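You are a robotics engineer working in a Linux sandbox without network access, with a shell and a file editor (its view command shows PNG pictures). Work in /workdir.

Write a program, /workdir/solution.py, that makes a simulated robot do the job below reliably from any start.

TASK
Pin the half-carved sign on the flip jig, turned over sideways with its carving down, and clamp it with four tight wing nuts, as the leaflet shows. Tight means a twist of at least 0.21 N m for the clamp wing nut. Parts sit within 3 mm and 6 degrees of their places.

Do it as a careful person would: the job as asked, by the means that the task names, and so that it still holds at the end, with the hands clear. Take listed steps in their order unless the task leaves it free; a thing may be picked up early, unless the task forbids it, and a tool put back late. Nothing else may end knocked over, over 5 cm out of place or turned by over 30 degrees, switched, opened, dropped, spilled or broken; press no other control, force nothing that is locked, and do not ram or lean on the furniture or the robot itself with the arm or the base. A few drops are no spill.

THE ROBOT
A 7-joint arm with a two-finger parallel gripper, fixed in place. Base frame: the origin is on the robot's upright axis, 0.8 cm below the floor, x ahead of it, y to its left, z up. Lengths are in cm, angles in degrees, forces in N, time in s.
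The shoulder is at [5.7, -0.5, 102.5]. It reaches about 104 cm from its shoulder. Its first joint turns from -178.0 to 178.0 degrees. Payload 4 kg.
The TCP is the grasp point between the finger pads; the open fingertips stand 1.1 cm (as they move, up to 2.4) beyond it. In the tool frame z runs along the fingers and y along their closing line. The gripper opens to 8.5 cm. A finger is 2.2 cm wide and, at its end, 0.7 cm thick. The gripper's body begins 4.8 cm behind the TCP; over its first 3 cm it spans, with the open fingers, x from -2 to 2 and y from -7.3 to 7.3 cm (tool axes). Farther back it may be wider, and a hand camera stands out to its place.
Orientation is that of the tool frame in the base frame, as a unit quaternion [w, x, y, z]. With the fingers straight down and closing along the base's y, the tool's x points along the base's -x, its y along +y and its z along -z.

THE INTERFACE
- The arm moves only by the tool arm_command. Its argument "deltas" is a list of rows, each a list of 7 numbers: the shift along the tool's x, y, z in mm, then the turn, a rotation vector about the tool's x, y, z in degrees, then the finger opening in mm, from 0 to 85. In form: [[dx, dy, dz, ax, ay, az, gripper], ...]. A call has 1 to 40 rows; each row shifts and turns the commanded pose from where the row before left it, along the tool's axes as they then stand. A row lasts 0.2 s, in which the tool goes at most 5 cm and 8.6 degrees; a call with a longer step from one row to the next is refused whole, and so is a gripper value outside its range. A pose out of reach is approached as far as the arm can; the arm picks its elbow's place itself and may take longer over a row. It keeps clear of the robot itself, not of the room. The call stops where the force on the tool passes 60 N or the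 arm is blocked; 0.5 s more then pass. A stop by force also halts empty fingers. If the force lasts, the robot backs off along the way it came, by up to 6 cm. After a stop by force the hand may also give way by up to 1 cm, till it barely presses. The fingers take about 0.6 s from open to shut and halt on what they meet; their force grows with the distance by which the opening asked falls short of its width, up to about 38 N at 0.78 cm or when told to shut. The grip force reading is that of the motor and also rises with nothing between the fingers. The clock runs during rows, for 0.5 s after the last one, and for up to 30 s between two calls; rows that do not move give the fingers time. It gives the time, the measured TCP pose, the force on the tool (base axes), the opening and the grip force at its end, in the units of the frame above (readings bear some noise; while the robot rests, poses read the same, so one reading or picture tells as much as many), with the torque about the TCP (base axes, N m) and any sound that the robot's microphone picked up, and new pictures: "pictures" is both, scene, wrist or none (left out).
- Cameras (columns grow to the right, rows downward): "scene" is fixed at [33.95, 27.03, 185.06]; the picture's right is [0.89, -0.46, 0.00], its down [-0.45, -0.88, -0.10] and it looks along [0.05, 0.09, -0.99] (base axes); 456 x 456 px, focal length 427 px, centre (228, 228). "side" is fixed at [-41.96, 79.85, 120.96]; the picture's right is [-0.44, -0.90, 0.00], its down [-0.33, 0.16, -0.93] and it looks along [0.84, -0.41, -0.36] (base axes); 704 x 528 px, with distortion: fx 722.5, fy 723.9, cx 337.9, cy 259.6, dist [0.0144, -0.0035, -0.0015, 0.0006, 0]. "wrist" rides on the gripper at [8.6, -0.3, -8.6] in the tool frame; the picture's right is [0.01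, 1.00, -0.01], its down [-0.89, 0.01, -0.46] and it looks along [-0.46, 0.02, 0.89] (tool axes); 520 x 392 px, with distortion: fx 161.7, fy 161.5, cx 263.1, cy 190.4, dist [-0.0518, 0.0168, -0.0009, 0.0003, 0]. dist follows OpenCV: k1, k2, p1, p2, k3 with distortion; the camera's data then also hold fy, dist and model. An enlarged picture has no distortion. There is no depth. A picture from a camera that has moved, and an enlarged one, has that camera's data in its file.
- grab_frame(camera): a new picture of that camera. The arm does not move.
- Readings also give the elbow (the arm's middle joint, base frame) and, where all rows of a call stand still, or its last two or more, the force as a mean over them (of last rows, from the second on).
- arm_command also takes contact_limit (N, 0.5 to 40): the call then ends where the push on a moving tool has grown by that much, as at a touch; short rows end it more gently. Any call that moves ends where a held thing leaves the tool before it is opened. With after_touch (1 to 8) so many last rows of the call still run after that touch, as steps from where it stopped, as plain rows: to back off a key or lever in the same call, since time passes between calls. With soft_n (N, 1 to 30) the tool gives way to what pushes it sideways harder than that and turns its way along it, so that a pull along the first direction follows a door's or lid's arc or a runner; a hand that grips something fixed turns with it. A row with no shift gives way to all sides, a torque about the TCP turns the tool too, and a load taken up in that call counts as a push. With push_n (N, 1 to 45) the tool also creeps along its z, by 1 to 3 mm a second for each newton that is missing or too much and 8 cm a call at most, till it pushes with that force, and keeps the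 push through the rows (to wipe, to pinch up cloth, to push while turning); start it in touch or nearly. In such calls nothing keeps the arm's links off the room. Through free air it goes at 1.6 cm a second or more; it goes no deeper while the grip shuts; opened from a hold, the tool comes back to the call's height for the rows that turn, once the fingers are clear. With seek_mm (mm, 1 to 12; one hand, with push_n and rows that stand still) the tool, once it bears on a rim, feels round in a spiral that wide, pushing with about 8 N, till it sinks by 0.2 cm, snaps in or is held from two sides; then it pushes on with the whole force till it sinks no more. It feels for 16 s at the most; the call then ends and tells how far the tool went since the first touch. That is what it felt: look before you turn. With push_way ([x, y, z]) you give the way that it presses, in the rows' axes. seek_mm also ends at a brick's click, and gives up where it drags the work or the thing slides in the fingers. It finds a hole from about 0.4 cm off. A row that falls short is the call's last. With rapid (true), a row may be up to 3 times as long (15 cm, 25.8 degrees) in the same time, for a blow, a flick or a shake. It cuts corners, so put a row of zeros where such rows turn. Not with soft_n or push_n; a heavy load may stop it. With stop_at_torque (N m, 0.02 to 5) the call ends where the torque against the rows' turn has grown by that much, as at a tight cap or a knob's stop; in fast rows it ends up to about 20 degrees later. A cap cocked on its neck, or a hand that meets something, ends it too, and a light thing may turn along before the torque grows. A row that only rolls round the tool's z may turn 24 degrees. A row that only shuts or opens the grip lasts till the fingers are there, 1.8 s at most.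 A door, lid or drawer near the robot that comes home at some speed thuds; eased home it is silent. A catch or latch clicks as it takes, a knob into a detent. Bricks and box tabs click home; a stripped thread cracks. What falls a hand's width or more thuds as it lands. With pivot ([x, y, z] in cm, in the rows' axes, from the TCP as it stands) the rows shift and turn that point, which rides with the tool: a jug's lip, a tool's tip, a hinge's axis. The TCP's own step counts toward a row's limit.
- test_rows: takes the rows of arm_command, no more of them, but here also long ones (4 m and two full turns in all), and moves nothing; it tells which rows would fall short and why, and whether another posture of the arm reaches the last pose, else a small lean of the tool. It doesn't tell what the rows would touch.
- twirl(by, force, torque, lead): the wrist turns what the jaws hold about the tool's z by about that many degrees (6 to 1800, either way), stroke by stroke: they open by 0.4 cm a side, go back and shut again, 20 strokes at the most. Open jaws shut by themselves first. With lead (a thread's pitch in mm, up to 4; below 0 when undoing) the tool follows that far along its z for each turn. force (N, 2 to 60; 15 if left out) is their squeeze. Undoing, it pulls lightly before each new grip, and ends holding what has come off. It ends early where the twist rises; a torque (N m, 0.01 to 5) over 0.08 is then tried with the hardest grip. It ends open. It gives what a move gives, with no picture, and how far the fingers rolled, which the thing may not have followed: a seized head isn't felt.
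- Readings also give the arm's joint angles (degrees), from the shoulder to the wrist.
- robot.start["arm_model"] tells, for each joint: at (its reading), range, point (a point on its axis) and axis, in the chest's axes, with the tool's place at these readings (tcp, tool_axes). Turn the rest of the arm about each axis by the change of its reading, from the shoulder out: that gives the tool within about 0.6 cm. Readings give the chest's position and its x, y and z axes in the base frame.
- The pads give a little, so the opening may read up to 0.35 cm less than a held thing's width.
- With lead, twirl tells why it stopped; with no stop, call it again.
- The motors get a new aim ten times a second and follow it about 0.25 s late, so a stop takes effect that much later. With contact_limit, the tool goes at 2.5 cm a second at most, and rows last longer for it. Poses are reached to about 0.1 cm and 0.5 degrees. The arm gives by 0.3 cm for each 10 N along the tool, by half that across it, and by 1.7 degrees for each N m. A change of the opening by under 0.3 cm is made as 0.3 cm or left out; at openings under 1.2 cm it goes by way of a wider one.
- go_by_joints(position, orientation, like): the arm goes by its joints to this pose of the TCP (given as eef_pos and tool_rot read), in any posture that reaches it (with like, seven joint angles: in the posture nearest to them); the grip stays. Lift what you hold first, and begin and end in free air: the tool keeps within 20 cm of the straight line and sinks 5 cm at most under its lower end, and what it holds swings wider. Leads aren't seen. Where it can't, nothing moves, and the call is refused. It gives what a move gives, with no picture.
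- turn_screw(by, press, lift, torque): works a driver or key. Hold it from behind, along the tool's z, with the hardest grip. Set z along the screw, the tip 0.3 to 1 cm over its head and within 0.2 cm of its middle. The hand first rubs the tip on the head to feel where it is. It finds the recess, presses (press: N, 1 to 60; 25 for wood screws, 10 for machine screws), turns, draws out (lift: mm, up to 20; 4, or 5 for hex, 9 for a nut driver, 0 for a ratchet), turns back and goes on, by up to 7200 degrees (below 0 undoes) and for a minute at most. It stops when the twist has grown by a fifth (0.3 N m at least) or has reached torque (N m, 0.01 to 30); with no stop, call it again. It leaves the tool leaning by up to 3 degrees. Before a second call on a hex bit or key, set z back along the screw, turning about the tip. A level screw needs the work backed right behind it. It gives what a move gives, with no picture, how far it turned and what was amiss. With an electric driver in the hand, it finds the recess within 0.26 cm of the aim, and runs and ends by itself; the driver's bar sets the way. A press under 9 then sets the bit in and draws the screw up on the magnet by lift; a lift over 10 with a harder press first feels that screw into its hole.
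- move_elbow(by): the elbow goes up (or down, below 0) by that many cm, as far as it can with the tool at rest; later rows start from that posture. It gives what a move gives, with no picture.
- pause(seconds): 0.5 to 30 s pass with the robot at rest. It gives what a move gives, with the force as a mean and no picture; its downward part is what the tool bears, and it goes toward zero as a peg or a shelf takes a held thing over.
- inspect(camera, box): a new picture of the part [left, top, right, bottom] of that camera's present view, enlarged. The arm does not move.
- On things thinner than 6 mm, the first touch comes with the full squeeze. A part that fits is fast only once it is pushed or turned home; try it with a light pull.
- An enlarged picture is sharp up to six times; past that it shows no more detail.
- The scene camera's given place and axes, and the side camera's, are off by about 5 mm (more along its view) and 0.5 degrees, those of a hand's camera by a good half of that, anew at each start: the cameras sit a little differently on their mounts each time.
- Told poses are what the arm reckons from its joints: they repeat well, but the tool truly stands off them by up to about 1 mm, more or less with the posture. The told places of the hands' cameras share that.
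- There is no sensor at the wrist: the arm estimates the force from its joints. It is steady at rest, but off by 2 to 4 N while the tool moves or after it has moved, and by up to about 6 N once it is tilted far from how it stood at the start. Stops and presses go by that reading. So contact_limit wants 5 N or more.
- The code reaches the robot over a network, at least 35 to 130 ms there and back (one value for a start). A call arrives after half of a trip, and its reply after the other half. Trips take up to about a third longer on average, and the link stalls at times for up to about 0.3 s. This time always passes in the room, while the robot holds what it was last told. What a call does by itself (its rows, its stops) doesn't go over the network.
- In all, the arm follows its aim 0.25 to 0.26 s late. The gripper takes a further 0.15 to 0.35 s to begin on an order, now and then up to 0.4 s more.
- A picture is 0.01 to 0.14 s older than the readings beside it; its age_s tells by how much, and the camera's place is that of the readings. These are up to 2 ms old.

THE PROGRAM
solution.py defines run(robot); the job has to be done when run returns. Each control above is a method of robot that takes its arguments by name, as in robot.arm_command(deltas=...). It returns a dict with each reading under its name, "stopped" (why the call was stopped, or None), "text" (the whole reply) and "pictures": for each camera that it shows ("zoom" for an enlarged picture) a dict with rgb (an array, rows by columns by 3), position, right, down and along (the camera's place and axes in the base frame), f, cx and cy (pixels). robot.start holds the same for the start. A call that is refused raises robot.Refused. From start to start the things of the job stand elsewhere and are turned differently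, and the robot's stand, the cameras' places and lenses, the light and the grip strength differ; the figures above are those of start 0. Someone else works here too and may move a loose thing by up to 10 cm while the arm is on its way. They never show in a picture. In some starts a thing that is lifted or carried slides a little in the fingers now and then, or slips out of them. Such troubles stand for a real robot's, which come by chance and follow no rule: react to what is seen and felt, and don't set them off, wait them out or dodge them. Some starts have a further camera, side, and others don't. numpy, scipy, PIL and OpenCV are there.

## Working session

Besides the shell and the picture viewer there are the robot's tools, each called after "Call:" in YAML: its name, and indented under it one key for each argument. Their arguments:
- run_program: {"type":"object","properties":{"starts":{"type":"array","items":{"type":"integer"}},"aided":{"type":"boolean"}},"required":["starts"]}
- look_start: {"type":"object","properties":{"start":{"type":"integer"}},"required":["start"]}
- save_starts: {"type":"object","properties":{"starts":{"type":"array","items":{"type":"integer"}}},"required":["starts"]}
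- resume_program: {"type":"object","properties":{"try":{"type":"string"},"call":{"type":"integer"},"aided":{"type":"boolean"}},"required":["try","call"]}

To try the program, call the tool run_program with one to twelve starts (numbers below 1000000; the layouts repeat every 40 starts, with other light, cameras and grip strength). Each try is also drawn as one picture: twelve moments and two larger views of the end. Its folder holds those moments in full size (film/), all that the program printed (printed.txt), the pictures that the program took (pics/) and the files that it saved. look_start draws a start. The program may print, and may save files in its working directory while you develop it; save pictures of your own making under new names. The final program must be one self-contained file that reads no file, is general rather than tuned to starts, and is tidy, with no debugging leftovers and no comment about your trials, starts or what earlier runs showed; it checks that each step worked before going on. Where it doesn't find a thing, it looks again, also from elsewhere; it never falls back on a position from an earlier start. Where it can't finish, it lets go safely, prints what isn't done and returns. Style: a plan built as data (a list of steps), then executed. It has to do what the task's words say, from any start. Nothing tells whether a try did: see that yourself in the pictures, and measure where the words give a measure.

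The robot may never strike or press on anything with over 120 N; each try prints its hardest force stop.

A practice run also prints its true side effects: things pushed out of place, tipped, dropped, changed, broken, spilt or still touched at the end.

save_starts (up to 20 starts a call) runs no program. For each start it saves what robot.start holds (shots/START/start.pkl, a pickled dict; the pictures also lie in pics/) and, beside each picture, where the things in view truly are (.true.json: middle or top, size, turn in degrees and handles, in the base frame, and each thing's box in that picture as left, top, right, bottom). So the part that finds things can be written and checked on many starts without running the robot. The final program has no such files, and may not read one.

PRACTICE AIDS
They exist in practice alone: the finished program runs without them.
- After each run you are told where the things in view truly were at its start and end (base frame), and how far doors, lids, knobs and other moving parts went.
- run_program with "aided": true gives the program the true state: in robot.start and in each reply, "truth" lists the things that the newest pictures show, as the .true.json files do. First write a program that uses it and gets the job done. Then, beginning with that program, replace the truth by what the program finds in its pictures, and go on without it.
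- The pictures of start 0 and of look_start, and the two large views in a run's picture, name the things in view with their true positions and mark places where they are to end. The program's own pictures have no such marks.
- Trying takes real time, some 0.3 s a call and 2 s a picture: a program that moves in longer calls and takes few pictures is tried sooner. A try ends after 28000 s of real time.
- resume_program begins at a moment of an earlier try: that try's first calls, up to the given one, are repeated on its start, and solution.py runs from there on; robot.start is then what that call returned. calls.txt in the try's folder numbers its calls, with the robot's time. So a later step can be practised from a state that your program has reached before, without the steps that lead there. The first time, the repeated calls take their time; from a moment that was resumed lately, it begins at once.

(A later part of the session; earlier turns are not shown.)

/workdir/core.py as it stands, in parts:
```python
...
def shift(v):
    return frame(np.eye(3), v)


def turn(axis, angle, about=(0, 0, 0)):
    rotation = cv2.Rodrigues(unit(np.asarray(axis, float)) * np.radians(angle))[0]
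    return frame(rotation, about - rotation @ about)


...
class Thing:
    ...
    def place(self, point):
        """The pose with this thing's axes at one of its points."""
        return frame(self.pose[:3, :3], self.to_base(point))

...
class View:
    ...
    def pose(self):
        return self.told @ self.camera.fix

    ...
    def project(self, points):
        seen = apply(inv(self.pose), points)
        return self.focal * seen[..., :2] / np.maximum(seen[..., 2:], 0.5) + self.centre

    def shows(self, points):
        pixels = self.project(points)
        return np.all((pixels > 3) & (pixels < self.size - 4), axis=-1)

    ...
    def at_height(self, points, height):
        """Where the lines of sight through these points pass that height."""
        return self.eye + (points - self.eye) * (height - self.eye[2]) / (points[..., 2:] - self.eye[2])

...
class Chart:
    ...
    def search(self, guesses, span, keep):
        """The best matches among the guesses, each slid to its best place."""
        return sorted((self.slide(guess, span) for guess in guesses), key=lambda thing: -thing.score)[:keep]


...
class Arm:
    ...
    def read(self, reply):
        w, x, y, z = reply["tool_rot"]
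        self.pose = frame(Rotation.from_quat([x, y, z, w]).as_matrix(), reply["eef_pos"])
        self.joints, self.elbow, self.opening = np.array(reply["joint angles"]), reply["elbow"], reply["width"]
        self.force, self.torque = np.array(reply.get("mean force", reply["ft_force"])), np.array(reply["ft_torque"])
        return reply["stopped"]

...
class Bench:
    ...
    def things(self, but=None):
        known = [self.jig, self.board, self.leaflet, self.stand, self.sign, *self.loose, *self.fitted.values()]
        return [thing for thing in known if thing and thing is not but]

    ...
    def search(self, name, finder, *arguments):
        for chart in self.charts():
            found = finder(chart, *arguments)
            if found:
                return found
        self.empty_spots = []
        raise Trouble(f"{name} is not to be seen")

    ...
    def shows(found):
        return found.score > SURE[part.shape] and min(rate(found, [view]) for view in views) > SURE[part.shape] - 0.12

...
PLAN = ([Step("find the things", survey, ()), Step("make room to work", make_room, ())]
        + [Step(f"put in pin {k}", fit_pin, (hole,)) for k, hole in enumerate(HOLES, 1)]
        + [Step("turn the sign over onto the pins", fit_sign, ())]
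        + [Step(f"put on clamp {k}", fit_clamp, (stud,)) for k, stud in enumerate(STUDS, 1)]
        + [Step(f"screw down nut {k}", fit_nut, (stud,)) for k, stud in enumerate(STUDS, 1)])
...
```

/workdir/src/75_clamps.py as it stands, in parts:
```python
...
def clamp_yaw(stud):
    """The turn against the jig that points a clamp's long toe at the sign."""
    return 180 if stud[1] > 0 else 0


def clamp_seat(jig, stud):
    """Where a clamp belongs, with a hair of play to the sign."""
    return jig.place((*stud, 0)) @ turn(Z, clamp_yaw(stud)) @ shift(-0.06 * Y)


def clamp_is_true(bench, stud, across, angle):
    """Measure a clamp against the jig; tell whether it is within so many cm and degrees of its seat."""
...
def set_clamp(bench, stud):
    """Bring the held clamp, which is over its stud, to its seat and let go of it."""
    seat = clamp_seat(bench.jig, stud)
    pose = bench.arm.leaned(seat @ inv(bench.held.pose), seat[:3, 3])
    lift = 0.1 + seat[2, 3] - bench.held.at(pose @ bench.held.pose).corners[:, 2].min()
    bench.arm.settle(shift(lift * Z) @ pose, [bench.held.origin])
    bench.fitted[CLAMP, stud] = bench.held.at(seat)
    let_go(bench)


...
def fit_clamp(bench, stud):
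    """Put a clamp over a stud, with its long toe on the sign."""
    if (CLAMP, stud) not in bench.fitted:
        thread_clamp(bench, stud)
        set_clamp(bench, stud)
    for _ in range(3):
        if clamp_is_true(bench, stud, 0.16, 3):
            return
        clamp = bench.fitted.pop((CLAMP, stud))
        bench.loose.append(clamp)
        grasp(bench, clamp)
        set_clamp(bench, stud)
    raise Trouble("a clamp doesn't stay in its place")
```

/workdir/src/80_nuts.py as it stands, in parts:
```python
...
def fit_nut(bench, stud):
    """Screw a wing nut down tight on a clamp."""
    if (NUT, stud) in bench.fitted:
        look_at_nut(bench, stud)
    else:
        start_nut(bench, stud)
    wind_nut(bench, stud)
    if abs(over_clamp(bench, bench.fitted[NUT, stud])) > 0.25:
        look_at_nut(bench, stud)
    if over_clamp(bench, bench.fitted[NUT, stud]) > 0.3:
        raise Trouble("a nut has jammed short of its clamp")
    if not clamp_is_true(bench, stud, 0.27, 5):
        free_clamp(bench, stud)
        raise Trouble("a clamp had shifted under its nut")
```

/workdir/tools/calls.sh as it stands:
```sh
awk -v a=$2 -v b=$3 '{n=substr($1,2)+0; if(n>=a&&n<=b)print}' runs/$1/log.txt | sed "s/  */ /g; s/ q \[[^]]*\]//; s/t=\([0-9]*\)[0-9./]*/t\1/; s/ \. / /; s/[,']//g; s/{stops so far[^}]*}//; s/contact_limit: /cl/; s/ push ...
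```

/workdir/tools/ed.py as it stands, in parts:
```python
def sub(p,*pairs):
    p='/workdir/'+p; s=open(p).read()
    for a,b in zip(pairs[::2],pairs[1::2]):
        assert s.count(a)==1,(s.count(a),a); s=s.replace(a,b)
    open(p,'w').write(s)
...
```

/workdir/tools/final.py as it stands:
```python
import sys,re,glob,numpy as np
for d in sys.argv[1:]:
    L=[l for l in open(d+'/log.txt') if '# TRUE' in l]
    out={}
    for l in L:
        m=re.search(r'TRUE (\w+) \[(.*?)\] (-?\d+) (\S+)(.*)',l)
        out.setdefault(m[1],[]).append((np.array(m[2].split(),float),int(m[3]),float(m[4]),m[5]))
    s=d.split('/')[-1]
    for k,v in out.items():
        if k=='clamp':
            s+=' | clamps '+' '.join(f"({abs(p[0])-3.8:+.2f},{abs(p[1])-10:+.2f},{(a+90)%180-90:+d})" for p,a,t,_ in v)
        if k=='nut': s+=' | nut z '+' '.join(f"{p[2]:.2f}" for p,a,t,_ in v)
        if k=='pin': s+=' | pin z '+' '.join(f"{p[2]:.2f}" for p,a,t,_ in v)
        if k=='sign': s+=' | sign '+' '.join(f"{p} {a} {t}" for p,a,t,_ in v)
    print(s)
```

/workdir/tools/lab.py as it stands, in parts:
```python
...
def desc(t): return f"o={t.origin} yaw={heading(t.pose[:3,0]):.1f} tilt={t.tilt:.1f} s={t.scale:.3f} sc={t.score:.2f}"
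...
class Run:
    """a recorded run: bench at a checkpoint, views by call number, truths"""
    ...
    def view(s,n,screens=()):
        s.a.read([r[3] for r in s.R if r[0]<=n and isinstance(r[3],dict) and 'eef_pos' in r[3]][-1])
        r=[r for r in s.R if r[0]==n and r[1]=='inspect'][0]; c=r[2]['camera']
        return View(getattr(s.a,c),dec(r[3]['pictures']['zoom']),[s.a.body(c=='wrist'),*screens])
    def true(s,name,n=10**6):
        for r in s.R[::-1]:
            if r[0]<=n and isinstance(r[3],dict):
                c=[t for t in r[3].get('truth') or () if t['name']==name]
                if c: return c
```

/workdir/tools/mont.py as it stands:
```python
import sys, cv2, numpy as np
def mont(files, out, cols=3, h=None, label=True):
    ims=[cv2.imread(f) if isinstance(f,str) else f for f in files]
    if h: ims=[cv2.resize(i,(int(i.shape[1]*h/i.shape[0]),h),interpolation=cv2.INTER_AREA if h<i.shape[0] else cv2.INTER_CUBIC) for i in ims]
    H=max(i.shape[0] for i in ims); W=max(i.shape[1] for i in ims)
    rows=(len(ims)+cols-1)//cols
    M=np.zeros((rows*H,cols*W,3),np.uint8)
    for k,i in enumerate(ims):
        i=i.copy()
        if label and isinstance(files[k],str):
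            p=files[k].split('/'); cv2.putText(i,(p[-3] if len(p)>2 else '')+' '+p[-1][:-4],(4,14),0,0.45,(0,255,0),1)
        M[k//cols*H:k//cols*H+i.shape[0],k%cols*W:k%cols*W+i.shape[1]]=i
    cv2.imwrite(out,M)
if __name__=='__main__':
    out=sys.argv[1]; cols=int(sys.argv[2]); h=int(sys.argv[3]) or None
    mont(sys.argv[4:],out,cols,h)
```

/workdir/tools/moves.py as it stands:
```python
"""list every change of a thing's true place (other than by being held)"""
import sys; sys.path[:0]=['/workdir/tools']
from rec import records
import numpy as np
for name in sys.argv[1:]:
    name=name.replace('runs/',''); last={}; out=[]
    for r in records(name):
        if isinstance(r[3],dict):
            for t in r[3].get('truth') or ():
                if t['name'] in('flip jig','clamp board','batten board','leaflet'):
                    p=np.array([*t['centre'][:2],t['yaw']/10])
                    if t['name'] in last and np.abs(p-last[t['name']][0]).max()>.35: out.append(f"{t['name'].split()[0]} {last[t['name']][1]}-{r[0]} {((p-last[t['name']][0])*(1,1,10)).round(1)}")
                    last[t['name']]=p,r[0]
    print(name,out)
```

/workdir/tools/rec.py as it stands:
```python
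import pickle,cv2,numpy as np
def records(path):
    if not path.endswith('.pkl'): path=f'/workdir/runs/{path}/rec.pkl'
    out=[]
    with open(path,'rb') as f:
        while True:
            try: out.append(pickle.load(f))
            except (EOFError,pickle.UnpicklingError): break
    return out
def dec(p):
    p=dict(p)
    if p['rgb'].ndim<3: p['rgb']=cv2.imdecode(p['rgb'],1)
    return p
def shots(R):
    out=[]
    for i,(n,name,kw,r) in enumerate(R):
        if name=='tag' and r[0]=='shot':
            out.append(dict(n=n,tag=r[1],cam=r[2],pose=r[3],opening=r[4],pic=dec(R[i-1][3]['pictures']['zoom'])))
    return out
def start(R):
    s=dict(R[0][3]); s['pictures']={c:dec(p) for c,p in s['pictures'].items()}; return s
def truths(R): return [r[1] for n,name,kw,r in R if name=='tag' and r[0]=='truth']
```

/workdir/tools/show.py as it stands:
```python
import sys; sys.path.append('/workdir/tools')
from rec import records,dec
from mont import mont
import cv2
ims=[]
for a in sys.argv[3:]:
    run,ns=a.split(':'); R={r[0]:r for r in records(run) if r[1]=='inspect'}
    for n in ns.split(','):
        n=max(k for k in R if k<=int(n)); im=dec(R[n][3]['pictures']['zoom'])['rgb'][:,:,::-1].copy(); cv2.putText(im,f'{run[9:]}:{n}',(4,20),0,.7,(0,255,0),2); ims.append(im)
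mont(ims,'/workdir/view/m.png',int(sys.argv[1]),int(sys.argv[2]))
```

```bash
cd /workdir && python3 - <<'EOF'
import glob,re,numpy as np
A=[];B=[]
for d in sorted(glob.glob('runs/03[012]_*')):
    nut=False; row=[]
    for l in open(d+'/log.txt'):
        if '# tight' in l: nut=True
        m=re.search(r'# clamp ([\d.]+) \[(.*?)\] \[(.*?)\]',l)
        if m:
            v=np.r_[np.array(m[2].split(),float)[:2],np.array(m[3].split(),float)[2]]
            (B if nut else A).append(v)
            if nut: row.append(v)
    if row and max(np.hypot(v[0],v[1]-0.06) for v in row)>0.17: print(d,[list(v) for v in row])
A=np.array(A);B=np.array(B)
for M in (A,B):
    print(len(M),M.mean(0),M.std(0),np.abs(M).max(0), np.percentile(np.hypot(M[:,0],M[:,1]-0.06),[50,90,99,100]))
EOF
```

```text
runs/031_start87 [[np.float64(-0.05), np.float64(-0.14), np.float64(-2.33)], [np.float64(0.01), np.float64(-0.26), np.float64(-0.39)], [np.float64(0.05), np.float64(0.07), np.float64(0.21)], [np.float64(0.01), np.float64(0.01), np.float64(1.11)]]
runs/032_start91 [[np.float64(-0.05), np.float64(0.09), np.float64(-0.14)], [np.float64(0.01), np.float64(0.06), np.float64(0.16)], [np.float64(0.02), np.float64(-0.12), np.float64(-0.42)], [np.float64(-0.0), np.float64(0.08), np.float64(-0.36)]]
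runs/032_start92 [[np.float64(-0.05), np.float64(-0.18), np.float64(1.55)], [np.float64(0.0), np.float64(0.1), np.float64(0.12)], [np.float64(-0.05), np.float64(-0.11), np.float64(2.19)], [np.float64(0.03), np.float64(0.11), np.float64(0.14)]]
112 [0.01080357 0.00375    0.02491071] [0.03235237 0.05053508 0.35029068] [0.08 0.17 1.34] [0.06555664 0.12336545 0.20245402 0.23      ]
108 [0.00083333 0.00203704 0.01768519] [0.03810621 0.06102154 0.54825076] [0.15 0.26 2.33] [0.06708204 0.14390541 0.24242317 0.32015621]
```

```bash
cd /workdir && python3 - <<'EOF'
exec(open('tools/ed.py').read())
sub('src/75_clamps.py',
'''def clamp_seat(jig, stud):
    """Where a clamp belongs, with a hair of play to the sign."""
    return jig.place((*stud, 0)) @ turn(Z, clamp_yaw(stud)) @ shift(-0.06 * Y)
''','''def clamp_seat(jig, stud):
    return jig.place((*stud, 0)) @ turn(Z, clamp_yaw(stud))
''',
'''    """Bring the held clamp, which is over its stud, to its seat and let go of it."""
    seat = clamp_seat(bench.jig, stud)
''','''    """Bring the held clamp, which is over its stud, to its seat, with a hair of play to the sign, and let go of it."""
    seat = clamp_seat(bench.jig, stud) @ shift(-0.05 * Y)
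''',
'clamp_is_true(bench, stud, 0.16, 3)','clamp_is_true(bench, stud, 0.17, 3)')
sub('src/80_nuts.py','clamp_is_true(bench, stud, 0.27, 5)','clamp_is_true(bench, stud, 0.23, 4.5)')
EOF
cat > exp/t_redo.py <<'EOF'
def HOOK(b,left):
    left.insert(0,PLAN[len(PLAN)-len(left)-1])
EOF
python3 build.py exp/devbase.py exp/t_redo.py 031_start87:543 && bash tools/calls.sh 031_start87 479 543 130
```

```text
[479] # whole 0.65 0.55 [-0. -0.01 -0.01]
[480] arm 3 t751 [41.26 24.12 84.83] F [-1.0 0.1 1.1] M [-0.2 -0.2 -0.11] w 2.73 
[481] arm 2 t752 [41.24 24.17 84.17] F [0.2 -0.3 1.4] M [-0.09 -0.12 0.08] w 2.73 
[482] arm 7 {push_n: 5} t754 [41.22 24.12 84.02] F [-1.7 -1.5 3.7] M [0.26 -0.43 -0.04] w 2.73 
[483] arm 22 {push_n: 5 pivot: [-0.021642017243866718 -0.014110085434026587 2.5990956252367425] stop_at_torque: 0.5} t761 [41.18 2
[483] # started [-0.06 0.02 0.04]
[484] arm 3 t762 [41.2 24.19 83.94] F [-3.9 0.3 6.0] M [-0.42 -0.93 0.0] w 2.73 
[485] arm 3 t764 [41.21 24.19 83.94] F [0.8 3.6 0.5] M [-0.17 -0.08 -0.06] w 2.73 
[486] arm 3 t765 [41.21 24.2 83.94] F [2.7 3.9 -3.9] M [-0.16 0.01 -0.15] w 2.73 
[487] arm 3 t766 [41.22 24.2 83.94] F [3.5 4.9 -6.0] M [-0.13 0.1 -0.14] w 2.73 
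[487] # freedom 3 -0.01 -5.95
[488] arm 1 t767 [41.22 24.21 83.95] F [1.6 5.2 -3.0] M [-0.45 -0.13 -0.08] w 2.73 
[489] arm 2 t768 [41.21 24.21 83.94] F [-0.5 2.3 -0.3] M [-0.33 -0.22 -0.02] w 4.29 
[490] arm 21 t773 [41.19 24.13 84.1] F [-0.8 0.0 -0.6] M [0.02 -0.15 -0.2] w 4.23 
[491] arm 1 t774 [41.17 24.19 84.45] F [0.0 0.6 0.5] M [-0.18 -0.05 -0.22] w 4.29 
[492] arm 16 {stop_at_torque: 0.3} t778 [41.22 24.21 84.43] F [-0.1 0.7 -1.0] M [-0.1 -0.08 0.09] w 1.35 
[493] arm 15 t782 [41.16 24.21 84.4] F [-0.1 0.7 -0.6] M [-0.14 0.0 -0.04] w 4.17 
[494] arm 1 t783 [41.2 24.2 84.4] F [-0.5 -0.1 -1.0] M [-0.11 -0.04 -0.15] w 4.17 
[495] arm 16 {stop_at_torque: 0.3} t789 [41.16 24.21 84.34] F [0.6 -0.5 -1.1] M [-0.09 -0.09 0.03] w 1.41 
[496] arm 15 t793 [41.13 24.22 84.34] F [0.0 -1.2 -0.7] M [0.13 -0.04 -0.08] w 4.17 
[497] arm 1 t794 [41.19 24.2 84.28] F [-1.3 0.4 -0.4] M [-0.23 -0.21 -0.08] w 4.17 
[498] arm 16 {stop_at_torque: 0.3} t799 [41.17 24.19 84.29] F [-1.0 0.6 -2.1] M [-0.13 -0.06 -0.09] w 1.41 
[499] arm 15 t803 [41.18 24.22 84.35] F [-1.1 0.2 -0.3] M [-0.11 -0.22 -0.03] w 4.17 
[500] arm 1 t803 [41.19 24.2 84.2] F [-0.5 0.3 -0.9] M [-0.25 -0.07 0.01] w 4.17 
[501] arm 16 {stop_at_torque: 0.3} t808 [41.13 24.21 84.19] F [-0.9 -1.1 0.6] M [-0.04 -0.13 -0.15] w 1.41 
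[502] arm 15 t812 [41.21 24.24 84.19] F [-0.4 -0.1 0.4] M [-0.08 -0.14 0.01] w 4.2 
[503] arm 1 t813 [41.19 24.23 84.17] F [0.1 0.1 0.8] M [-0.13 -0.02 0.05] w 4.2 
[504] arm 16 {stop_at_torque: 0.3} t817 [41.14 24.23 84.15] F [-1.0 0.1 -0.3] M [-0.16 -0.31 -0.1] w 1.41 
[505] arm 15 t821 [41.19 24.22 84.14] F [-1.3 1.2 -0.1] M [0.01 -0.21 0.1] w 4.2 
[506] arm 1 t822 [41.24 24.16 84.17] F [-0.3 0.0 -0.7] M [-0.13 -0.07 -0.16] w 4.2 
[507] arm 16 {stop_at_torque: 0.3} t828 [41.16 24.22 84.11] F [-0.8 -1.5 -0.9] M [0.24 -0.13 0.01] w 1.41 
[508] arm 15 t832 [41.19 24.2 84.14] F [1.0 -0.3 -0.2] M [-0.01 0.12 -0.03] w 4.2 
[509] arm 1 t833 [41.13 24.24 84.04] F [0.2 0.2 -0.4] M [-0.13 0.05 -0.08] w 4.2 
[510] arm 16 {stop_at_torque: 0.3} t837 [41.21 24.21 84.06] F [-1.0 -0.4 -1.7] M [-0.12 -0.18 -0.12] w 1.41 
[511] arm 15 t841 [41.18 24.21 84.1] F [-0.5 -0.2 -0.3] M [-0.06 -0.19 -0.07] w 4.2 
[512] arm 1 t842 [41.17 24.2 83.97] F [-0.3 0.2 0.3] M [-0.2 -0.01 0.06] w 4.2 
[513] arm 16 {stop_at_torque: 0.3} t846 [41.18 24.21 83.93] F [1.7 -1.1 -0.1] M [0.05 0.19 -0.08] w 1.44 
[514] arm 15 t850 [41.19 24.24 83.93] F [-0.1 -0.1 -1.1] M [-0.12 -0.17 -0.04] w 4.2 
[515] arm 1 t851 [41.14 24.19 83.97] F [-0.3 -0.4 0.2] M [-0.21 -0.3 -0.01] w 4.2 
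[516] arm 16 {stop_at_torque: 0.3} t855 [41.21 24.2 83.91] F [0.0 0.1 0.5] M [-0.25 -0.08 0.04] w 1.44 
[517] arm 15 t859 [41.19 24.22 83.93] F [0.7 -0.2 -0.9] M [-0.3 -0.26 -0.19] w 4.2 
[518] arm 1 t860 [41.18 24.21 83.91] F [0.5 -0.2 -0.4] M [-0.25 -0.12 -0.08] w 4.2 
[519] arm 16 {stop_at_torque: 0.3} t865 [41.17 24.21 83.86] F [-1.5 -0.6 -1.6] M [0.02 -0.31 -0.17] w 1.44 
[520] arm 15 t869 [41.19 24.25 83.9] F [-0.7 -0.3 0.1] M [0.11 -0.23 0.01] w 4.23 
[521] arm 1 t869 [41.18 24.25 83.79] F [-0.4 1.0 -0.9] M [-0.29 -0.15 -0.06] w 4.23 
[522] arm 16 {stop_at_torque: 0.3} t874 [41.19 24.21 83.81] F [-0.5 -0.3 -0.4] M [-0.02 -0.09 -0.14] w 1.44 
[523] arm 15 t878 [41.17 24.21 83.81] F [0.0 0.7 0.0] M [-0.24 -0.2 -0.12] w 4.23 
[524] arm 1 t878 [41.15 24.22 83.8] F [-0.1 1.1 -0.1] M [-0.35 -0.2 -0.01] w 4.23 
[525] arm 16 {stop_at_torque: 0.3} t883 [41.2 24.22 83.73] F [-0.2 0.7 -0.8] M [-0.07 -0.05 -0.01] w 1.44 
[526] arm 15 t887 [41.14 24.23 83.79] F [-0.2 -0.2 -1.3] M [-0.08 -0.15 0.14] w 4.23 
[527] arm 1 t887 [41.15 24.22 83.63] F [-1.9 0.1 0.3] M [0.03 -0.35 -0.11] w 4.23 
[528] arm 16 {stop_at_torque: 0.3} t892 [41.18 24.22 83.62] F [-0.5 1.2 0.8] M [-0.09 -0.04 -0.16] w 1.44 
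[529] arm 15 t896 [41.18 24.22 83.7] F [-1.7 0.2 -1.0] M [-0.13 -0.32 -0.27] w 4.23 
[530] arm 1 t897 [41.21 24.22 83.63] F [-0.5 0.9 -0.7] M [-0.21 -0.11 -0.16] w 4.23 
[531] arm 16 {stop_at_torque: 0.3} t899 [41.18 24.23 83.64] F [-0.4 1.2 0.6] M [-0.48 -0.08 -0.15] w 1.44 ! 5: the torque grew by 
[532] arm 3 t900 [41.2 24.21 83.52] F [-1.2 0.5 -0.2] M [-0.34 -0.23 -0.12] w 1.44 
[533] arm 1 t900 [41.2 24.19 83.51] F [-1.3 0.5 -0.1] M [-0.34 -0.25 -0.12] w 1.44 
[534] arm 2 t902 [41.19 24.18 83.51] F [-2.1 -0.5 0.5] M [-0.23 -0.38 0.18] w 1.11 
[535] arm 5 {push_n: 10} t904 [41.17 24.18 83.51] F [0.9 -0.8 8.7] M [-0.04 -0.1 0.33] w 1.11 
[536] arm 5 {push_n: 14} t905 [41.17 24.18 83.51] F [2.7 -1.8 13.7] M [-0.24 0.38 0.46] w 1.11 
[536] # twists [0. 0.42 0.55] 18 1.11 [-0.01 -0.04 -0.04]
[537] arm 4 {push_n: 10} t906 [41.16 24.18 83.51] F [2.1 -1.7 8.1] M [-0.14 0.27 0.26] w 1.11 
[538] arm 3 {push_n: 2} t908 [41.17 24.2 83.5] F [-1.6 -3.9 3.0] M [0.27 -0.18 -0.33] w 1.08 
[538] # tight 13 0.0
[539] arm 2 t910 [41.17 24.21 83.5] F [-0.8 -0.1 -0.6] M [0.01 -0.18 -0.24] w 2.25 
[540] arm 4 t911 [41.09 24.34 86.88] F [0.3 -0.6 0.0] M [-0.04 -0.02 -0.14] w 2.25 
[541] arm 1 t912 [41.05 24.21 87.1] F [1.1 -1.2 -0.5] M [0.13 0.18 -0.29] w 2.25 
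[543] # whole 0.77 0.81 [-0.01 -0.01 -0.04]
[543] # clamp 0.9 [ 0.01 -0.26 -0.01] [ 0.09 -0.22 -0.39]
[543] # STATE screw down nut 2
```

Call:
resume_program:
  try: "031_start87"
  call: 543
  aided: true

```text
start 87: the program ran to its end; ended at 1794 s after 718 calls; force stops 0; side effects: none; picture: runs/033_start87/film.png
truly, at the start (base frame, cm): flip jig middle [50.3, 28.3, 77.4], turned -46.0 degrees; half-carved sign middle [46.6, 56.6, 79.7], turned -55.0 degrees; dowel pin middle [57.0, 1.3, 75.8], turned 165.0 degrees; dowel pin middle [61.2, -6.0, 75.8], turned 125.0 degrees; toe clamp middle [69.3, 10.1, 75.9], turned -33.0 degrees; toe clamp middle [71.1, 1.2, 75.9], turned -109.0 degrees; toe clamp middle [84.3, 5.2, 74.3], turned 20.0 degrees; toe clamp middle [76.6, 5.0, 75.9], turned 78.0 degrees; clamp wing nut middle [58.5, -10.3, 74.0], turned -112.0 degrees; clamp wing nut middle [53.4, 4.2, 75.6], turned -127.0 degrees; clamp wing nut middle [67.6, -9.4, 74.7], turned 169.0 degrees; clamp wing nut middle [80.5, -7.8, 74.0], turned 65.0 degrees; batten board middle [46.7, 55.2, 76.3], turned -82.0 degrees
truly, at the end (base frame, cm): flip jig middle [50.4, 28.2, 77.4], turned -45.0 degrees; half-carved sign middle [50.4, 28.3, 79.3], turned 134.0 degrees; dowel pin middle [54.8, 32.6, 79.3], turned -162.0 degrees; dowel pin middle [46.0, 23.9, 79.3], turned 151.0 degrees; toe clamp middle [41.2, 24.1, 79.6], turned 134.0 degrees; toe clamp middle [54.6, 37.4, 79.6], turned -45.0 degrees; toe clamp middle [46.2, 19.1, 79.6], turned 136.0 degrees; toe clamp middle [59.8, 32.4, 79.6], turned -48.0 degrees; clamp wing nut middle [54.6, 37.4, 81.1], turned -34.0 degrees; clamp wing nut middle [59.6, 32.3, 81.1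], turned -68.0 degrees; clamp wing nut middle [68.9, -3.6, 74.7], turned 51.0 degrees; clamp wing nut middle [41.2, 24.2, 81.1], turned 126.0 degrees; leaflet middle [82.4, 44.0, 86.7], turned -63.0 degrees; clamp board middle [66.2, 6.2, 74.2], turned -73.0 degrees
screw down nut 2: a clamp had shifted under its nut
screw down nut 3: a part is not where it was seen
screw down nut 4: there is no room for a close look
screw down nut 4: there is no room for a close look
screw down nut 4: a part is not where it was seen
screw down nut 4: there is no room for a close look
screw down nut 4: there is no room for a close look
screw down nut 4: there is no room for a close look
screw down nut 4: a part is not where it was seen
Not done: screw down nut 4
```

```bash
cd /workdir && grep -E "# " runs/033_start87/log.txt | cut -c1-170 | head -150; python3 tools/final.py runs/033*; python3 tools/moves.py runs/033*
```

```text
[6] # nut 0.64 [-0.01  0.01 -0.06]
[6] # CHECK nut sc=0.64 tilt=0.0/0 ERR [-0.03  0.01  0.03] -1
[19] # twists [0.   0.34 0.39 0.48] 22 1.2 [-0.02 -0.02 -0.02]
[21] # tight 0 0.0
[26] # whole 0.73 0.66 [-0.   -0.02 -0.03]
[26] # clamp 0.88 [-0.03 -0.34 -0.03] [ 0.18 -0.11 -0.14]
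[38] # whole 0.7 0.7 [ 0.01 -0.02 -0.03]
[38] # clamp 0.8 [ 0.01 -0.3  -0.01] [-0.12 -0.13 -0.3 ]
[52] # whole 0.71 0.7 [ 0.02 -0.02 -0.04]
[52] # clamp 0.79 [ 0.03 -0.01  0.03] [-0.    0.02 -0.05]
[52] # TROUBLE a clamp had shifted under its nut
[52] # STATE trouble
[70] # nut 0.62 [-0.04 -0.02 -0.07]
[70] # CHECK nut sc=0.62 tilt=0.0/0 ERR [-0.   -0.03 -0.08] 180
[86] # twists [0.   0.32 0.33 0.4  0.43 0.14 0.4  0.43] 26 1.2 [-0.04  0.02 -0.06]
[88] # tight 0 0.0
[93] # whole 0.65 0.59 [-0.   -0.01  0.03]
[93] # clamp 0.92 [ 0.05 -0.04 -0.07] [-0.13 -0.1  -0.02]
[93] # STATE screw down nut 2
[138] # found
[138] # CHECK nut sc=0.71 tilt=5.2/0 ERR [0.01 0.05 0.04] -180
[138] # CHECK nut sc=0.58 tilt=65.1/68 ERR [-0.04  0.12  0.13] -3
[138] # STATE found
[144] # examined [0.67 0.52]
[144] # CHECK nut sc=0.61 tilt=64.7/68 ERR [-0.05  0.03 -0.05] -2
[144] # STATE examined
[162] # examined [0.18 0.14]
[162] # CHECK nut sc=0.16 tilt=9.7/68 ERR [-0.51 -0.62  0.26] 61
[162] # STATE examined
[162] # TROUBLE a part is not where it was seen
[162] # STATE trouble
[213] # found
[213] # CHECK nut sc=0.72 tilt=4.6/0 ERR [0.   0.01 0.04] 180
[213] # CHECK nut sc=0.46 tilt=87.9/0 ERR [38.33 -4.13 -6.33] 93
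[213] # STATE found
[219] # examined [0.82 0.68]
[219] # CHECK nut sc=0.76 tilt=2.2/0 ERR [-0.03 -0.01 -0.03] -180
[219] # STATE examined
[230] # held 0.71 [-0.06 -0.02 -0.01] 2.28
[231] # whole 0.73 0.49 [-0.01 -0.01 -0.01]
[236] # started [ 0.03 -0.09 -0.08]
[241] # freedom 4 0.01 -5.42
[284] # twists [ 0.    0.13 -0.12 -0.05  0.17 -0.09] 10 1.17 [-0.    0.01 -0.02]
[300] # twists [0.   0.11 0.56 0.49] 18 1.17 [ 0.03 -0.02 -0.  ]
[302] # tight 13 0.0
[311] # whole 0.72 0.74 [ 0.   -0.   -0.08]
[311] # clamp 0.88 [0.06 0.   0.04] [-0.05  0.07  0.17]
[311] # STATE screw down nut 3
[318] # TROUBLE there is no room for a close look
[318] # STATE trouble
[370] # found
[370] # CHECK nut sc=0.47 tilt=88.6/0 ERR [39.89 -3.41 -6.34] 93
[370] # STATE found
[375] # TROUBLE there is no room for a close look
[375] # STATE trouble
[467] # found
[467] # CHECK nut sc=0.48 tilt=80.9/68 ERR [ 7.8  20.31  1.74] 56
[467] # STATE found
[474] # examined [0.43 0.11]
[474] # CHECK nut sc=0.29 tilt=88.9/68 ERR [ 8.02 20.27  1.44] 56
[474] # STATE examined
[474] # TROUBLE a part is not where it was seen
[474] # STATE trouble
[528] # found
[528] # CHECK nut sc=0.49 tilt=88.8/0 ERR [38.34 -4.11 -6.34] 93
[528] # STATE found
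[533] # TROUBLE there is no room for a close look
[533] # STATE trouble
[585] # found
[585] # CHECK nut sc=0.49 tilt=88.8/0 ERR [38.34 -4.11 -6.34] 93
[585] # STATE found
[590] # TROUBLE there is no room for a close look
[590] # STATE trouble
[642] # found
[642] # CHECK nut sc=0.45 tilt=87.7/0 ERR [38.33 -4.13 -6.33] 93
[642] # STATE found
[647] # TROUBLE there is no room for a close look
[647] # STATE trouble
[699] # found
[699] # CHECK nut sc=0.49 tilt=88.9/0 ERR [37.06 -4.7  -6.34] 93
[699] # STATE found
[714] # examined [0.22 0.  ]
[714] # CHECK nut sc=0.15 tilt=117.9/0 ERR [37.24 -4.66 -6.5 ] 80
[714] # STATE examined
[714] # TROUBLE a part is not where it was seen
[714] # STATE trouble
[718] # TRUE sign [-0.08  0.07  0.63] 179 180 
[718] # TRUE pin [-0.05  6.63  0.63] -117 1 
[718] # TRUE pin [-0.03 -6.55  0.63] -164 1 
[718] # TRUE clamp [ -3.77 -10.05   0.94] 179 0 
[718] # TRUE clamp [-3.84 10.07  0.94] 0 0 
[718] # TRUE clamp [ 3.76 -9.99  0.94] -179 0 
[718] # TRUE clamp [ 3.84 10.27  0.94] -3 0 
[718] # TRUE nut [-3.84 10.07  2.54] 11 0 
[718] # TRUE nut [ 3.77 10.05  2.54] -23 0 
[718] # TRUE nut [-3.84 -9.97  2.54] 171 0 
033_start87 | sign [-0.08  0.07  0.63] 179 180.0 | pin z 0.63 0.63 | clamps (-0.03,+0.05,-1) (+0.04,+0.07,+0) (-0.04,-0.01,+1) (+0.04,+0.27,-3) | nut z 2.54 2.54 2.54
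033_start87 ['clamp 149-150 [ -1.5   3.6 -13. ]']
```

View /workdir/runs/033_start87/film.png

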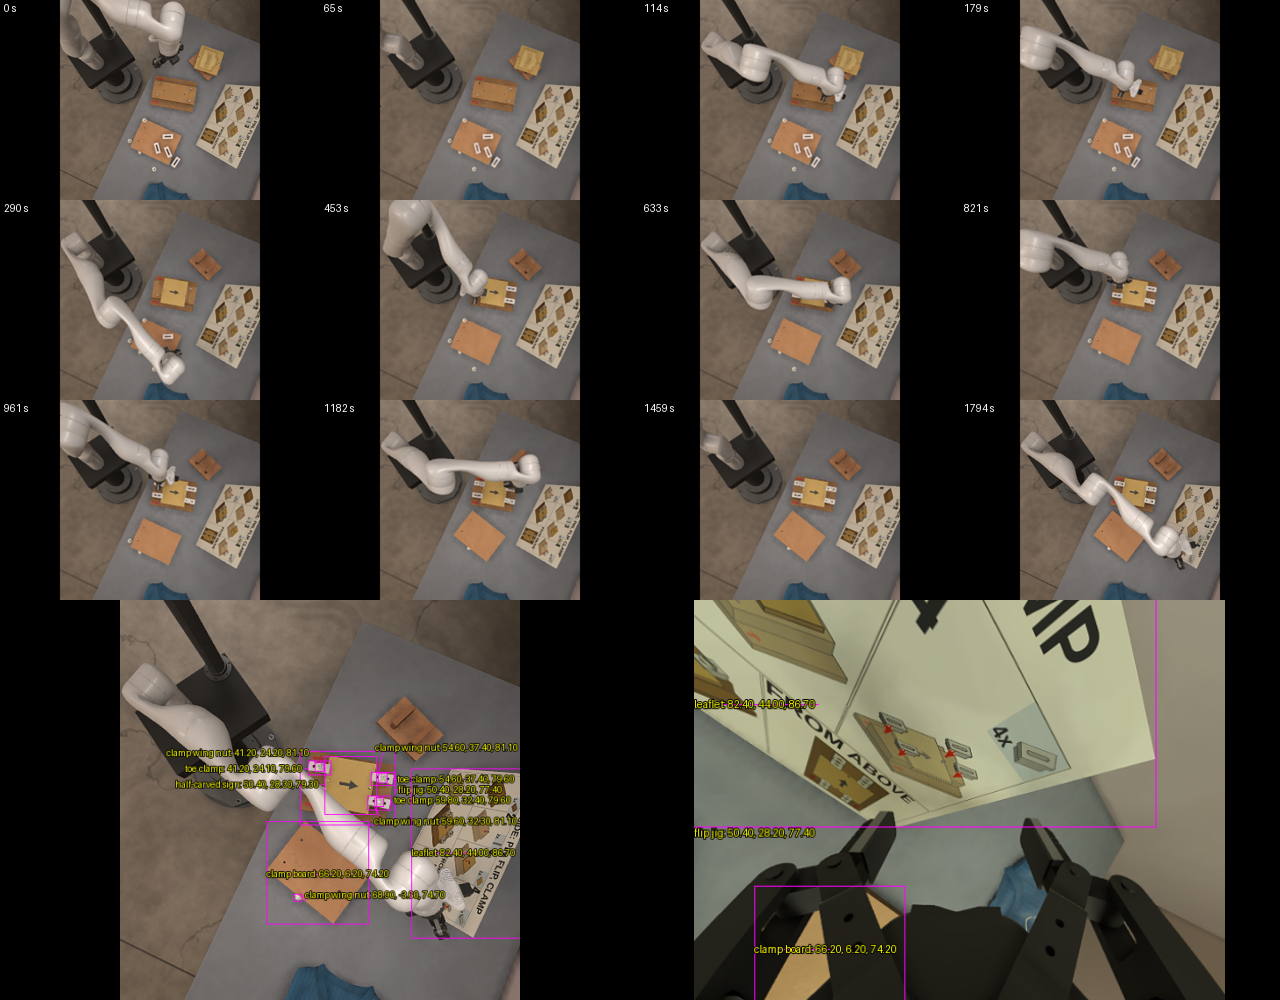

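```bash
cd /workdir && bash tools/calls.sh 033_start87 138 164 170; python3 - <<'EOF'
exec(open('/workdir/tools/lab.py').read())
R=records('033_start87')
for r in R:
    if 138<=r[0]<=215 and isinstance(r[3],dict) and r[3].get('truth') and r[0] in list(range(138,166))+[213]:
        print(r[0],r[1],r[2].get('camera',''),[(t['name'][-5:],t['centre'],t['yaw'],t['tilt']) for t in r[3]['truth'] if t['name']=='clamp board' or t['name']=='clamp wing nut' and t['centre'][2]<76 and t['centre'][0]>62])
EOF
python3 tools/show.py 3 400 033_start87:141,144,148,162
```

```text
[138] # found
[138] # CHECK nut sc=0.71 tilt5 ERR [0.01 0.05 0.04] -180
[138] # CHECK nut sc=0.58 tilt65 ERR [-0.04 0.12 0.13] -3
[138] # STATE found
[139] arm 2 t1072 [23.79 -25.41 101.45] F [1.0 0.4 0.3] M [-0.14 0.02 0.0] w 3.99 
[140] arm 17 t1077 [69.69 -12.56 89.95] F [-0.1 0.5 0.0] M [-0.17 0.07 -0.22] w 3.99 
[141] arm 3 t1079 [69.75 -12.65 82.34] F [0.4 1.0 -0.2] M [-0.29 -0.11 -0.01] w 3.99 
[143] arm 13 t1082 [67.49 -9.33 82.29] F [0.8 -0.4 -0.5] M [0.11 -0.02 -0.14] w 3.99 
[144] # examined [0.67 0.52]
[144] # CHECK nut sc=0.61 tilt64 ERR [-0.05 0.03 -0.05] -2
[144] # STATE examined
[145] arm 2 t1084 [67.51 -9.31 82.31] F [1.0 -0.2 -0.4] M [0.01 0.0 -0.17] w 3.99 
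[146] arm 14 t1087 [68.28 -10.59 79.55] F [0.6 0.6 1.4] M [-0.12 0.05 -0.08] w 3.99 
[148] arm 7 {cl7} t1089 [68.07 -10.17 76.95] F [-0.3 0.7 0.7] M [-0.35 -0.27 -0.1] w 3.99 
[149] arm 3 {cl7} t1090 [68.01 -10.08 76.17] F [-1.3 0.5 -0.4] M [-0.11 -0.21 -0.29] w 3.99 
[150] arm 2 t1092 [68.02 -10.08 76.18] F [0.2 1.1 -0.3] M [-0.04 -0.13 -0.14] w 2.07 
[151] arm 5 t1094 [68.05 -10.1 78.77] F [-0.6 1.4 -1.9] M [-0.28 -0.17 -0.13] w 2.07 
[152] arm 4 t1096 [68.02 -10.15 90.01] F [0.2 -0.1 -1.3] M [0.21 -0.04 0.02] w 2.07 
[153] arm 10 t1099 [68.3 -2.65 89.89] F [-1.0 2.1 1.7] M [0.16 -0.32 0.1] w 2.07 
[154] arm 4 t1100 [68.22 -2.64 79.55] F [0.4 0.3 3.1] M [0.38 -0.11 -0.17] w 2.07 
[155] arm 9 {cl7} t1102 [68.2 -2.62 77.65] F [-1.6 1.6 6.3] M [0.38 -0.25 -0.05] w 2.07 
[156] arm 2 t1104 [68.21 -2.63 77.64] F [-0.6 1.8 2.2] M [0.39 -0.34 -0.03] w 3.24 
[157] arm 4 t1106 [68.68 0.17 79.38] F [-0.7 1.3 2.3] M [0.3 -0.42 -0.05] w 3.24 
[158] arm 2 t1107 [68.69 0.19 79.42] F [-0.7 1.4 2.3] M [0.28 -0.42 -0.04] w 4.05 
[159] arm 9 t1110 [69.24 -7.41 83.76] F [-0.5 -0.5 -1.6] M [0.26 -0.18 -0.31] w 4.05 
[161] arm 13 t1113 [68.02 -3.75 83.71] F [0.3 -1.4 -0.2] M [0.4 -0.16 -0.12] w 4.05 
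[162] # examined [0.18 0.14]
[162] # CHECK nut sc=0.16 tilt9 ERR [-0.51 -0.62 0.26] 61
[162] # STATE examined
[162] # TROUBLE a part is not where it was seen
[162] # STATE trouble
[163] arm 2 t1118 [68.05 -3.7 83.71] F [0.5 -1.2 0.0] M [0.27 -0.11 -0.18] w 5.04 
[164] arm 6 t1120 [68.04 -3.64 86.74] F [-1.8 -0.6 -0.9] M [-0.06 -0.25 -0.05] w 5.04 
138 inspect scene [('g nut', [67.6, -9.4, 74.7], 166.0, 68)]
139 arm_command  [('g nut', [67.6, -9.4, 74.7], 166.0, 68)]
140 arm_command  [('g nut', [67.6, -9.4, 74.7], 166.0, 68), ('board', [67.7, 2.6, 74.2], -60.0, 0)]
141 arm_command  [('g nut', [67.6, -9.4, 74.7], 166.0, 68), ('board', [67.7, 2.6, 74.2], -60.0, 0)]
142 inspect wrist [('g nut', [67.6, -9.4, 74.7], 166.0, 68), ('board', [67.7, 2.6, 74.2], -60.0, 0)]
143 arm_command  [('g nut', [67.6, -9.4, 74.7], 166.0, 68), ('board', [67.7, 2.6, 74.2], -60.0, 0)]
144 inspect wrist [('g nut', [67.6, -9.4, 74.7], 166.0, 68), ('board', [67.7, 2.6, 74.2], -60.0, 0)]
145 arm_command  [('g nut', [67.6, -9.4, 74.7], 166.0, 68), ('board', [67.7, 2.6, 74.2], -60.0, 0)]
146 arm_command  [('g nut', [67.6, -9.4, 74.7], 166.0, 68), ('board', [67.7, 2.6, 74.2], -60.0, 0)]
147 inspect wrist [('g nut', [67.6, -9.4, 74.7], 166.0, 68), ('board', [67.7, 2.6, 74.2], -60.0, 0)]
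148 arm_command  [('g nut', [67.6, -9.4, 74.7], 166.0, 68), ('board', [67.7, 2.6, 74.2], -60.0, 0)]
149 arm_command  [('g nut', [67.6, -9.4, 74.7], 166.0, 68), ('board', [67.7, 2.6, 74.2], -60.0, 0)]
150 arm_command  [('g nut', [67.2, -9.3, 74.9], -160.0, 93), ('board', [66.2, 6.2, 74.2], -73.0, 0)]
151 arm_command  [('board', [66.2, 6.2, 74.2], -73.0, 0)]
152 arm_command  [('board', [66.2, 6.2, 74.2], -73.0, 0)]
153 arm_command  [('board', [66.2, 6.2, 74.2], -73.0, 0)]
154 arm_command  [('board', [66.2, 6.2, 74.2], -73.0, 0)]
155 arm_command  [('board', [66.2, 6.2, 74.2], -73.0, 0)]
156 arm_command  [('g nut', [68.7, -4.1, 74.8], -6.0, 99), ('board', [66.2, 6.2, 74.2], -73.0, 0)]
157 arm_command  [('g nut', [68.9, -3.6, 74.7], 51.0, 68), ('board', [66.2, 6.2, 74.2], -73.0, 0)]
158 arm_command  [('g nut', [68.9, -3.6, 74.7], 51.0, 68), ('board', [66.2, 6.2, 74.2], -73.0, 0)]
159 arm_command  [('g nut', [68.9, -3.6, 74.7], 51.0, 68), ('board', [66.2, 6.2, 74.2], -73.0, 0)]
160 inspect wrist [('g nut', [68.9, -3.6, 74.7], 51.0, 68), ('board', [66.2, 6.2, 74.2], -73.0, 0)]
161 arm_command  [('g nut', [68.9, -3.6, 74.7], 51.0, 68), ('board', [66.2, 6.2, 74.2], -73.0, 0)]
162 inspect wrist [('g nut', [68.9, -3.6, 74.7], 51.0, 68), ('board', [66.2, 6.2, 74.2], -73.0, 0)]
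163 arm_command  [('g nut', [68.9, -3.6, 74.7], 51.0, 68), ('board', [66.2, 6.2, 74.2], -73.0, 0)]
164 arm_command  [('g nut', [68.9, -3.6, 74.7], 51.0, 68), ('board', [66.2, 6.2, 74.2], -73.0, 0)]
165 arm_command  [('g nut', [68.9, -3.6, 74.7], 51.0, 68), ('board', [66.2, 6.2, 74.2], -73.0, 0)]
213 inspect scene [('g nut', [68.9, -3.6, 74.7], 51.0, 68)]
```

```bash
cd /workdir && python3 tools/show.py 3 400 033_start87:142,144,147,160,162,138; python3 - <<'EOF'
exec(open('/workdir/tools/lab.py').read())
R=records('031_start87')
last=None
for r in R:
    if isinstance(r[3],dict) and r[3].get('truth'):
        v=[(t['name'][-5:],t['centre'],t['yaw'],t['tilt']) for t in r[3]['truth'] if t['name']=='clamp board']
        if v and v!=last: print(r[0],r[1],v,[(t['centre'],t['yaw'],t['tilt']) for t in r[3]['truth'] if t['name']=='clamp wing nut' and t['tilt']>20]); last=v
EOF
python3 tools/moves.py runs/03[012]*
```

```text
8 go_by_joints [('board', [67.7, 2.6, 74.2], -60.0, 0)] [([67.6, -9.4, 74.7], 169.0, 70)]
683 arm_command [('board', [66.9, 4.4, 74.2], -66.0, 0)] [([67.2, -9.2, 75.3], 54.0, 80)]
030_start1 []
030_start11 []
030_start13 []
030_start15 []
030_start18 []
030_start2 []
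030_start47 []
030_start5 ['batten 257-258 [ 0.3 -0.5 -2. ]']
030_start50 ['flip 240-241 [ 1.4 -0.2 -5. ]', 'clamp 722-723 [ 0.2  0.5 -1. ]']
030_start52 []
030_start6 []
030_start8 []
031_start80 []
031_start81 []
031_start82 []
031_start83 ['flip 51-52 [-1.6 -0.7  0. ]']
031_start84 []
031_start85 []
031_start86 []
031_start87 ['clamp 682-683 [-0.8  1.8 -6. ]']
031_start88 []
031_start89 []
031_start90 []
031_start91 []
032_start122 []
032_start84 []
032_start89 []
032_start91 []
032_start92 []
032_start93 []
032_start94 []
032_start95 []
032_start96 []
032_start97 []
032_start98 []
032_start99 []
```

View /workdir/view/m.png

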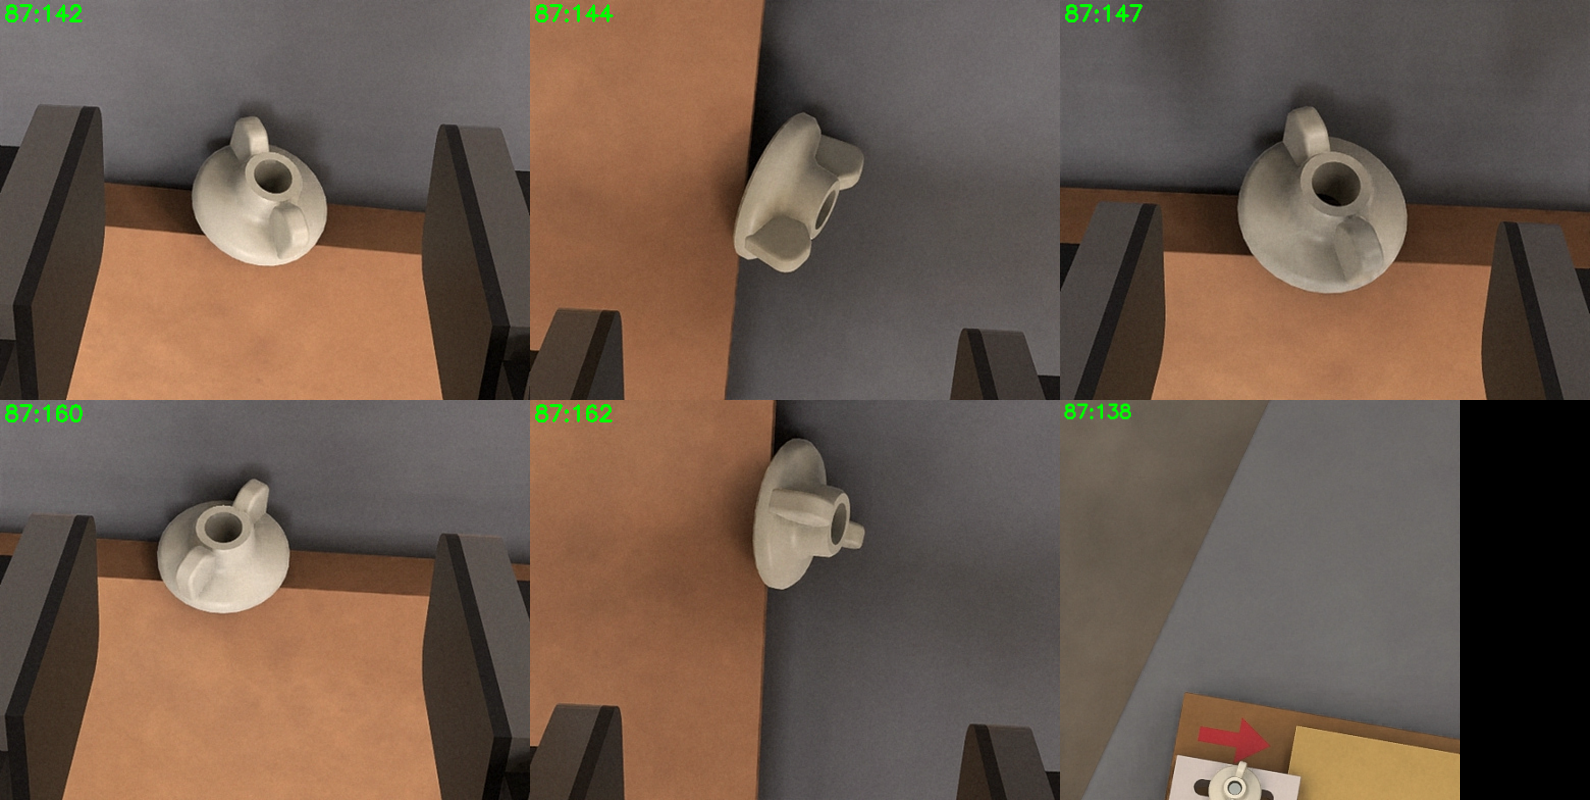

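```bash
cd /workdir && cat > /tmp/q1.py <<'EOF'
exec(open('/workdir/tools/lab.py').read())
R=Run('033_start87',370); b=R.b; a=R.a
print(desc(b.board), R.true('clamp board'))
T=np.array([68.9,-3.6,74.7])
b.loose=[]
for r in R.R:
    if 318<r[0]<=370 and r[1]=='inspect':
        v=R.view(r[0],b.things()); c=v.at_height(v.eye+v.pose[:3,2],T[2])
        print(r[0],r[2]['box'],v.shows(T),v.project(T).round(),v.size) if v.shows(T) else None
EOF
python3 /tmp/q1.py
```

```text
o=[66.209  6.249 75.039] yaw=106.9 tilt=0.0 s=0.939 sc=0.97 [{'name': 'clamp board', 'centre': [66.2, 6.2, 74.2], 'size': [18.8, 25.4, 1.6], 'yaw': -73.0, 'tilt': 0, 'foot_top_z': [73.4, 75.0]}]
324 [5, 5, 451, 451] True [201. 342.] [456 456]
327 [5, 5, 451, 451] True [201. 342.] [456 456]
328 [159, 243, 294, 378] True [145. 327.] [456 456]
330 [5, 5, 451, 451] True [201. 342.] [456 456]
331 [164, 302, 240, 378] True [227. 227.] [456 456]
```

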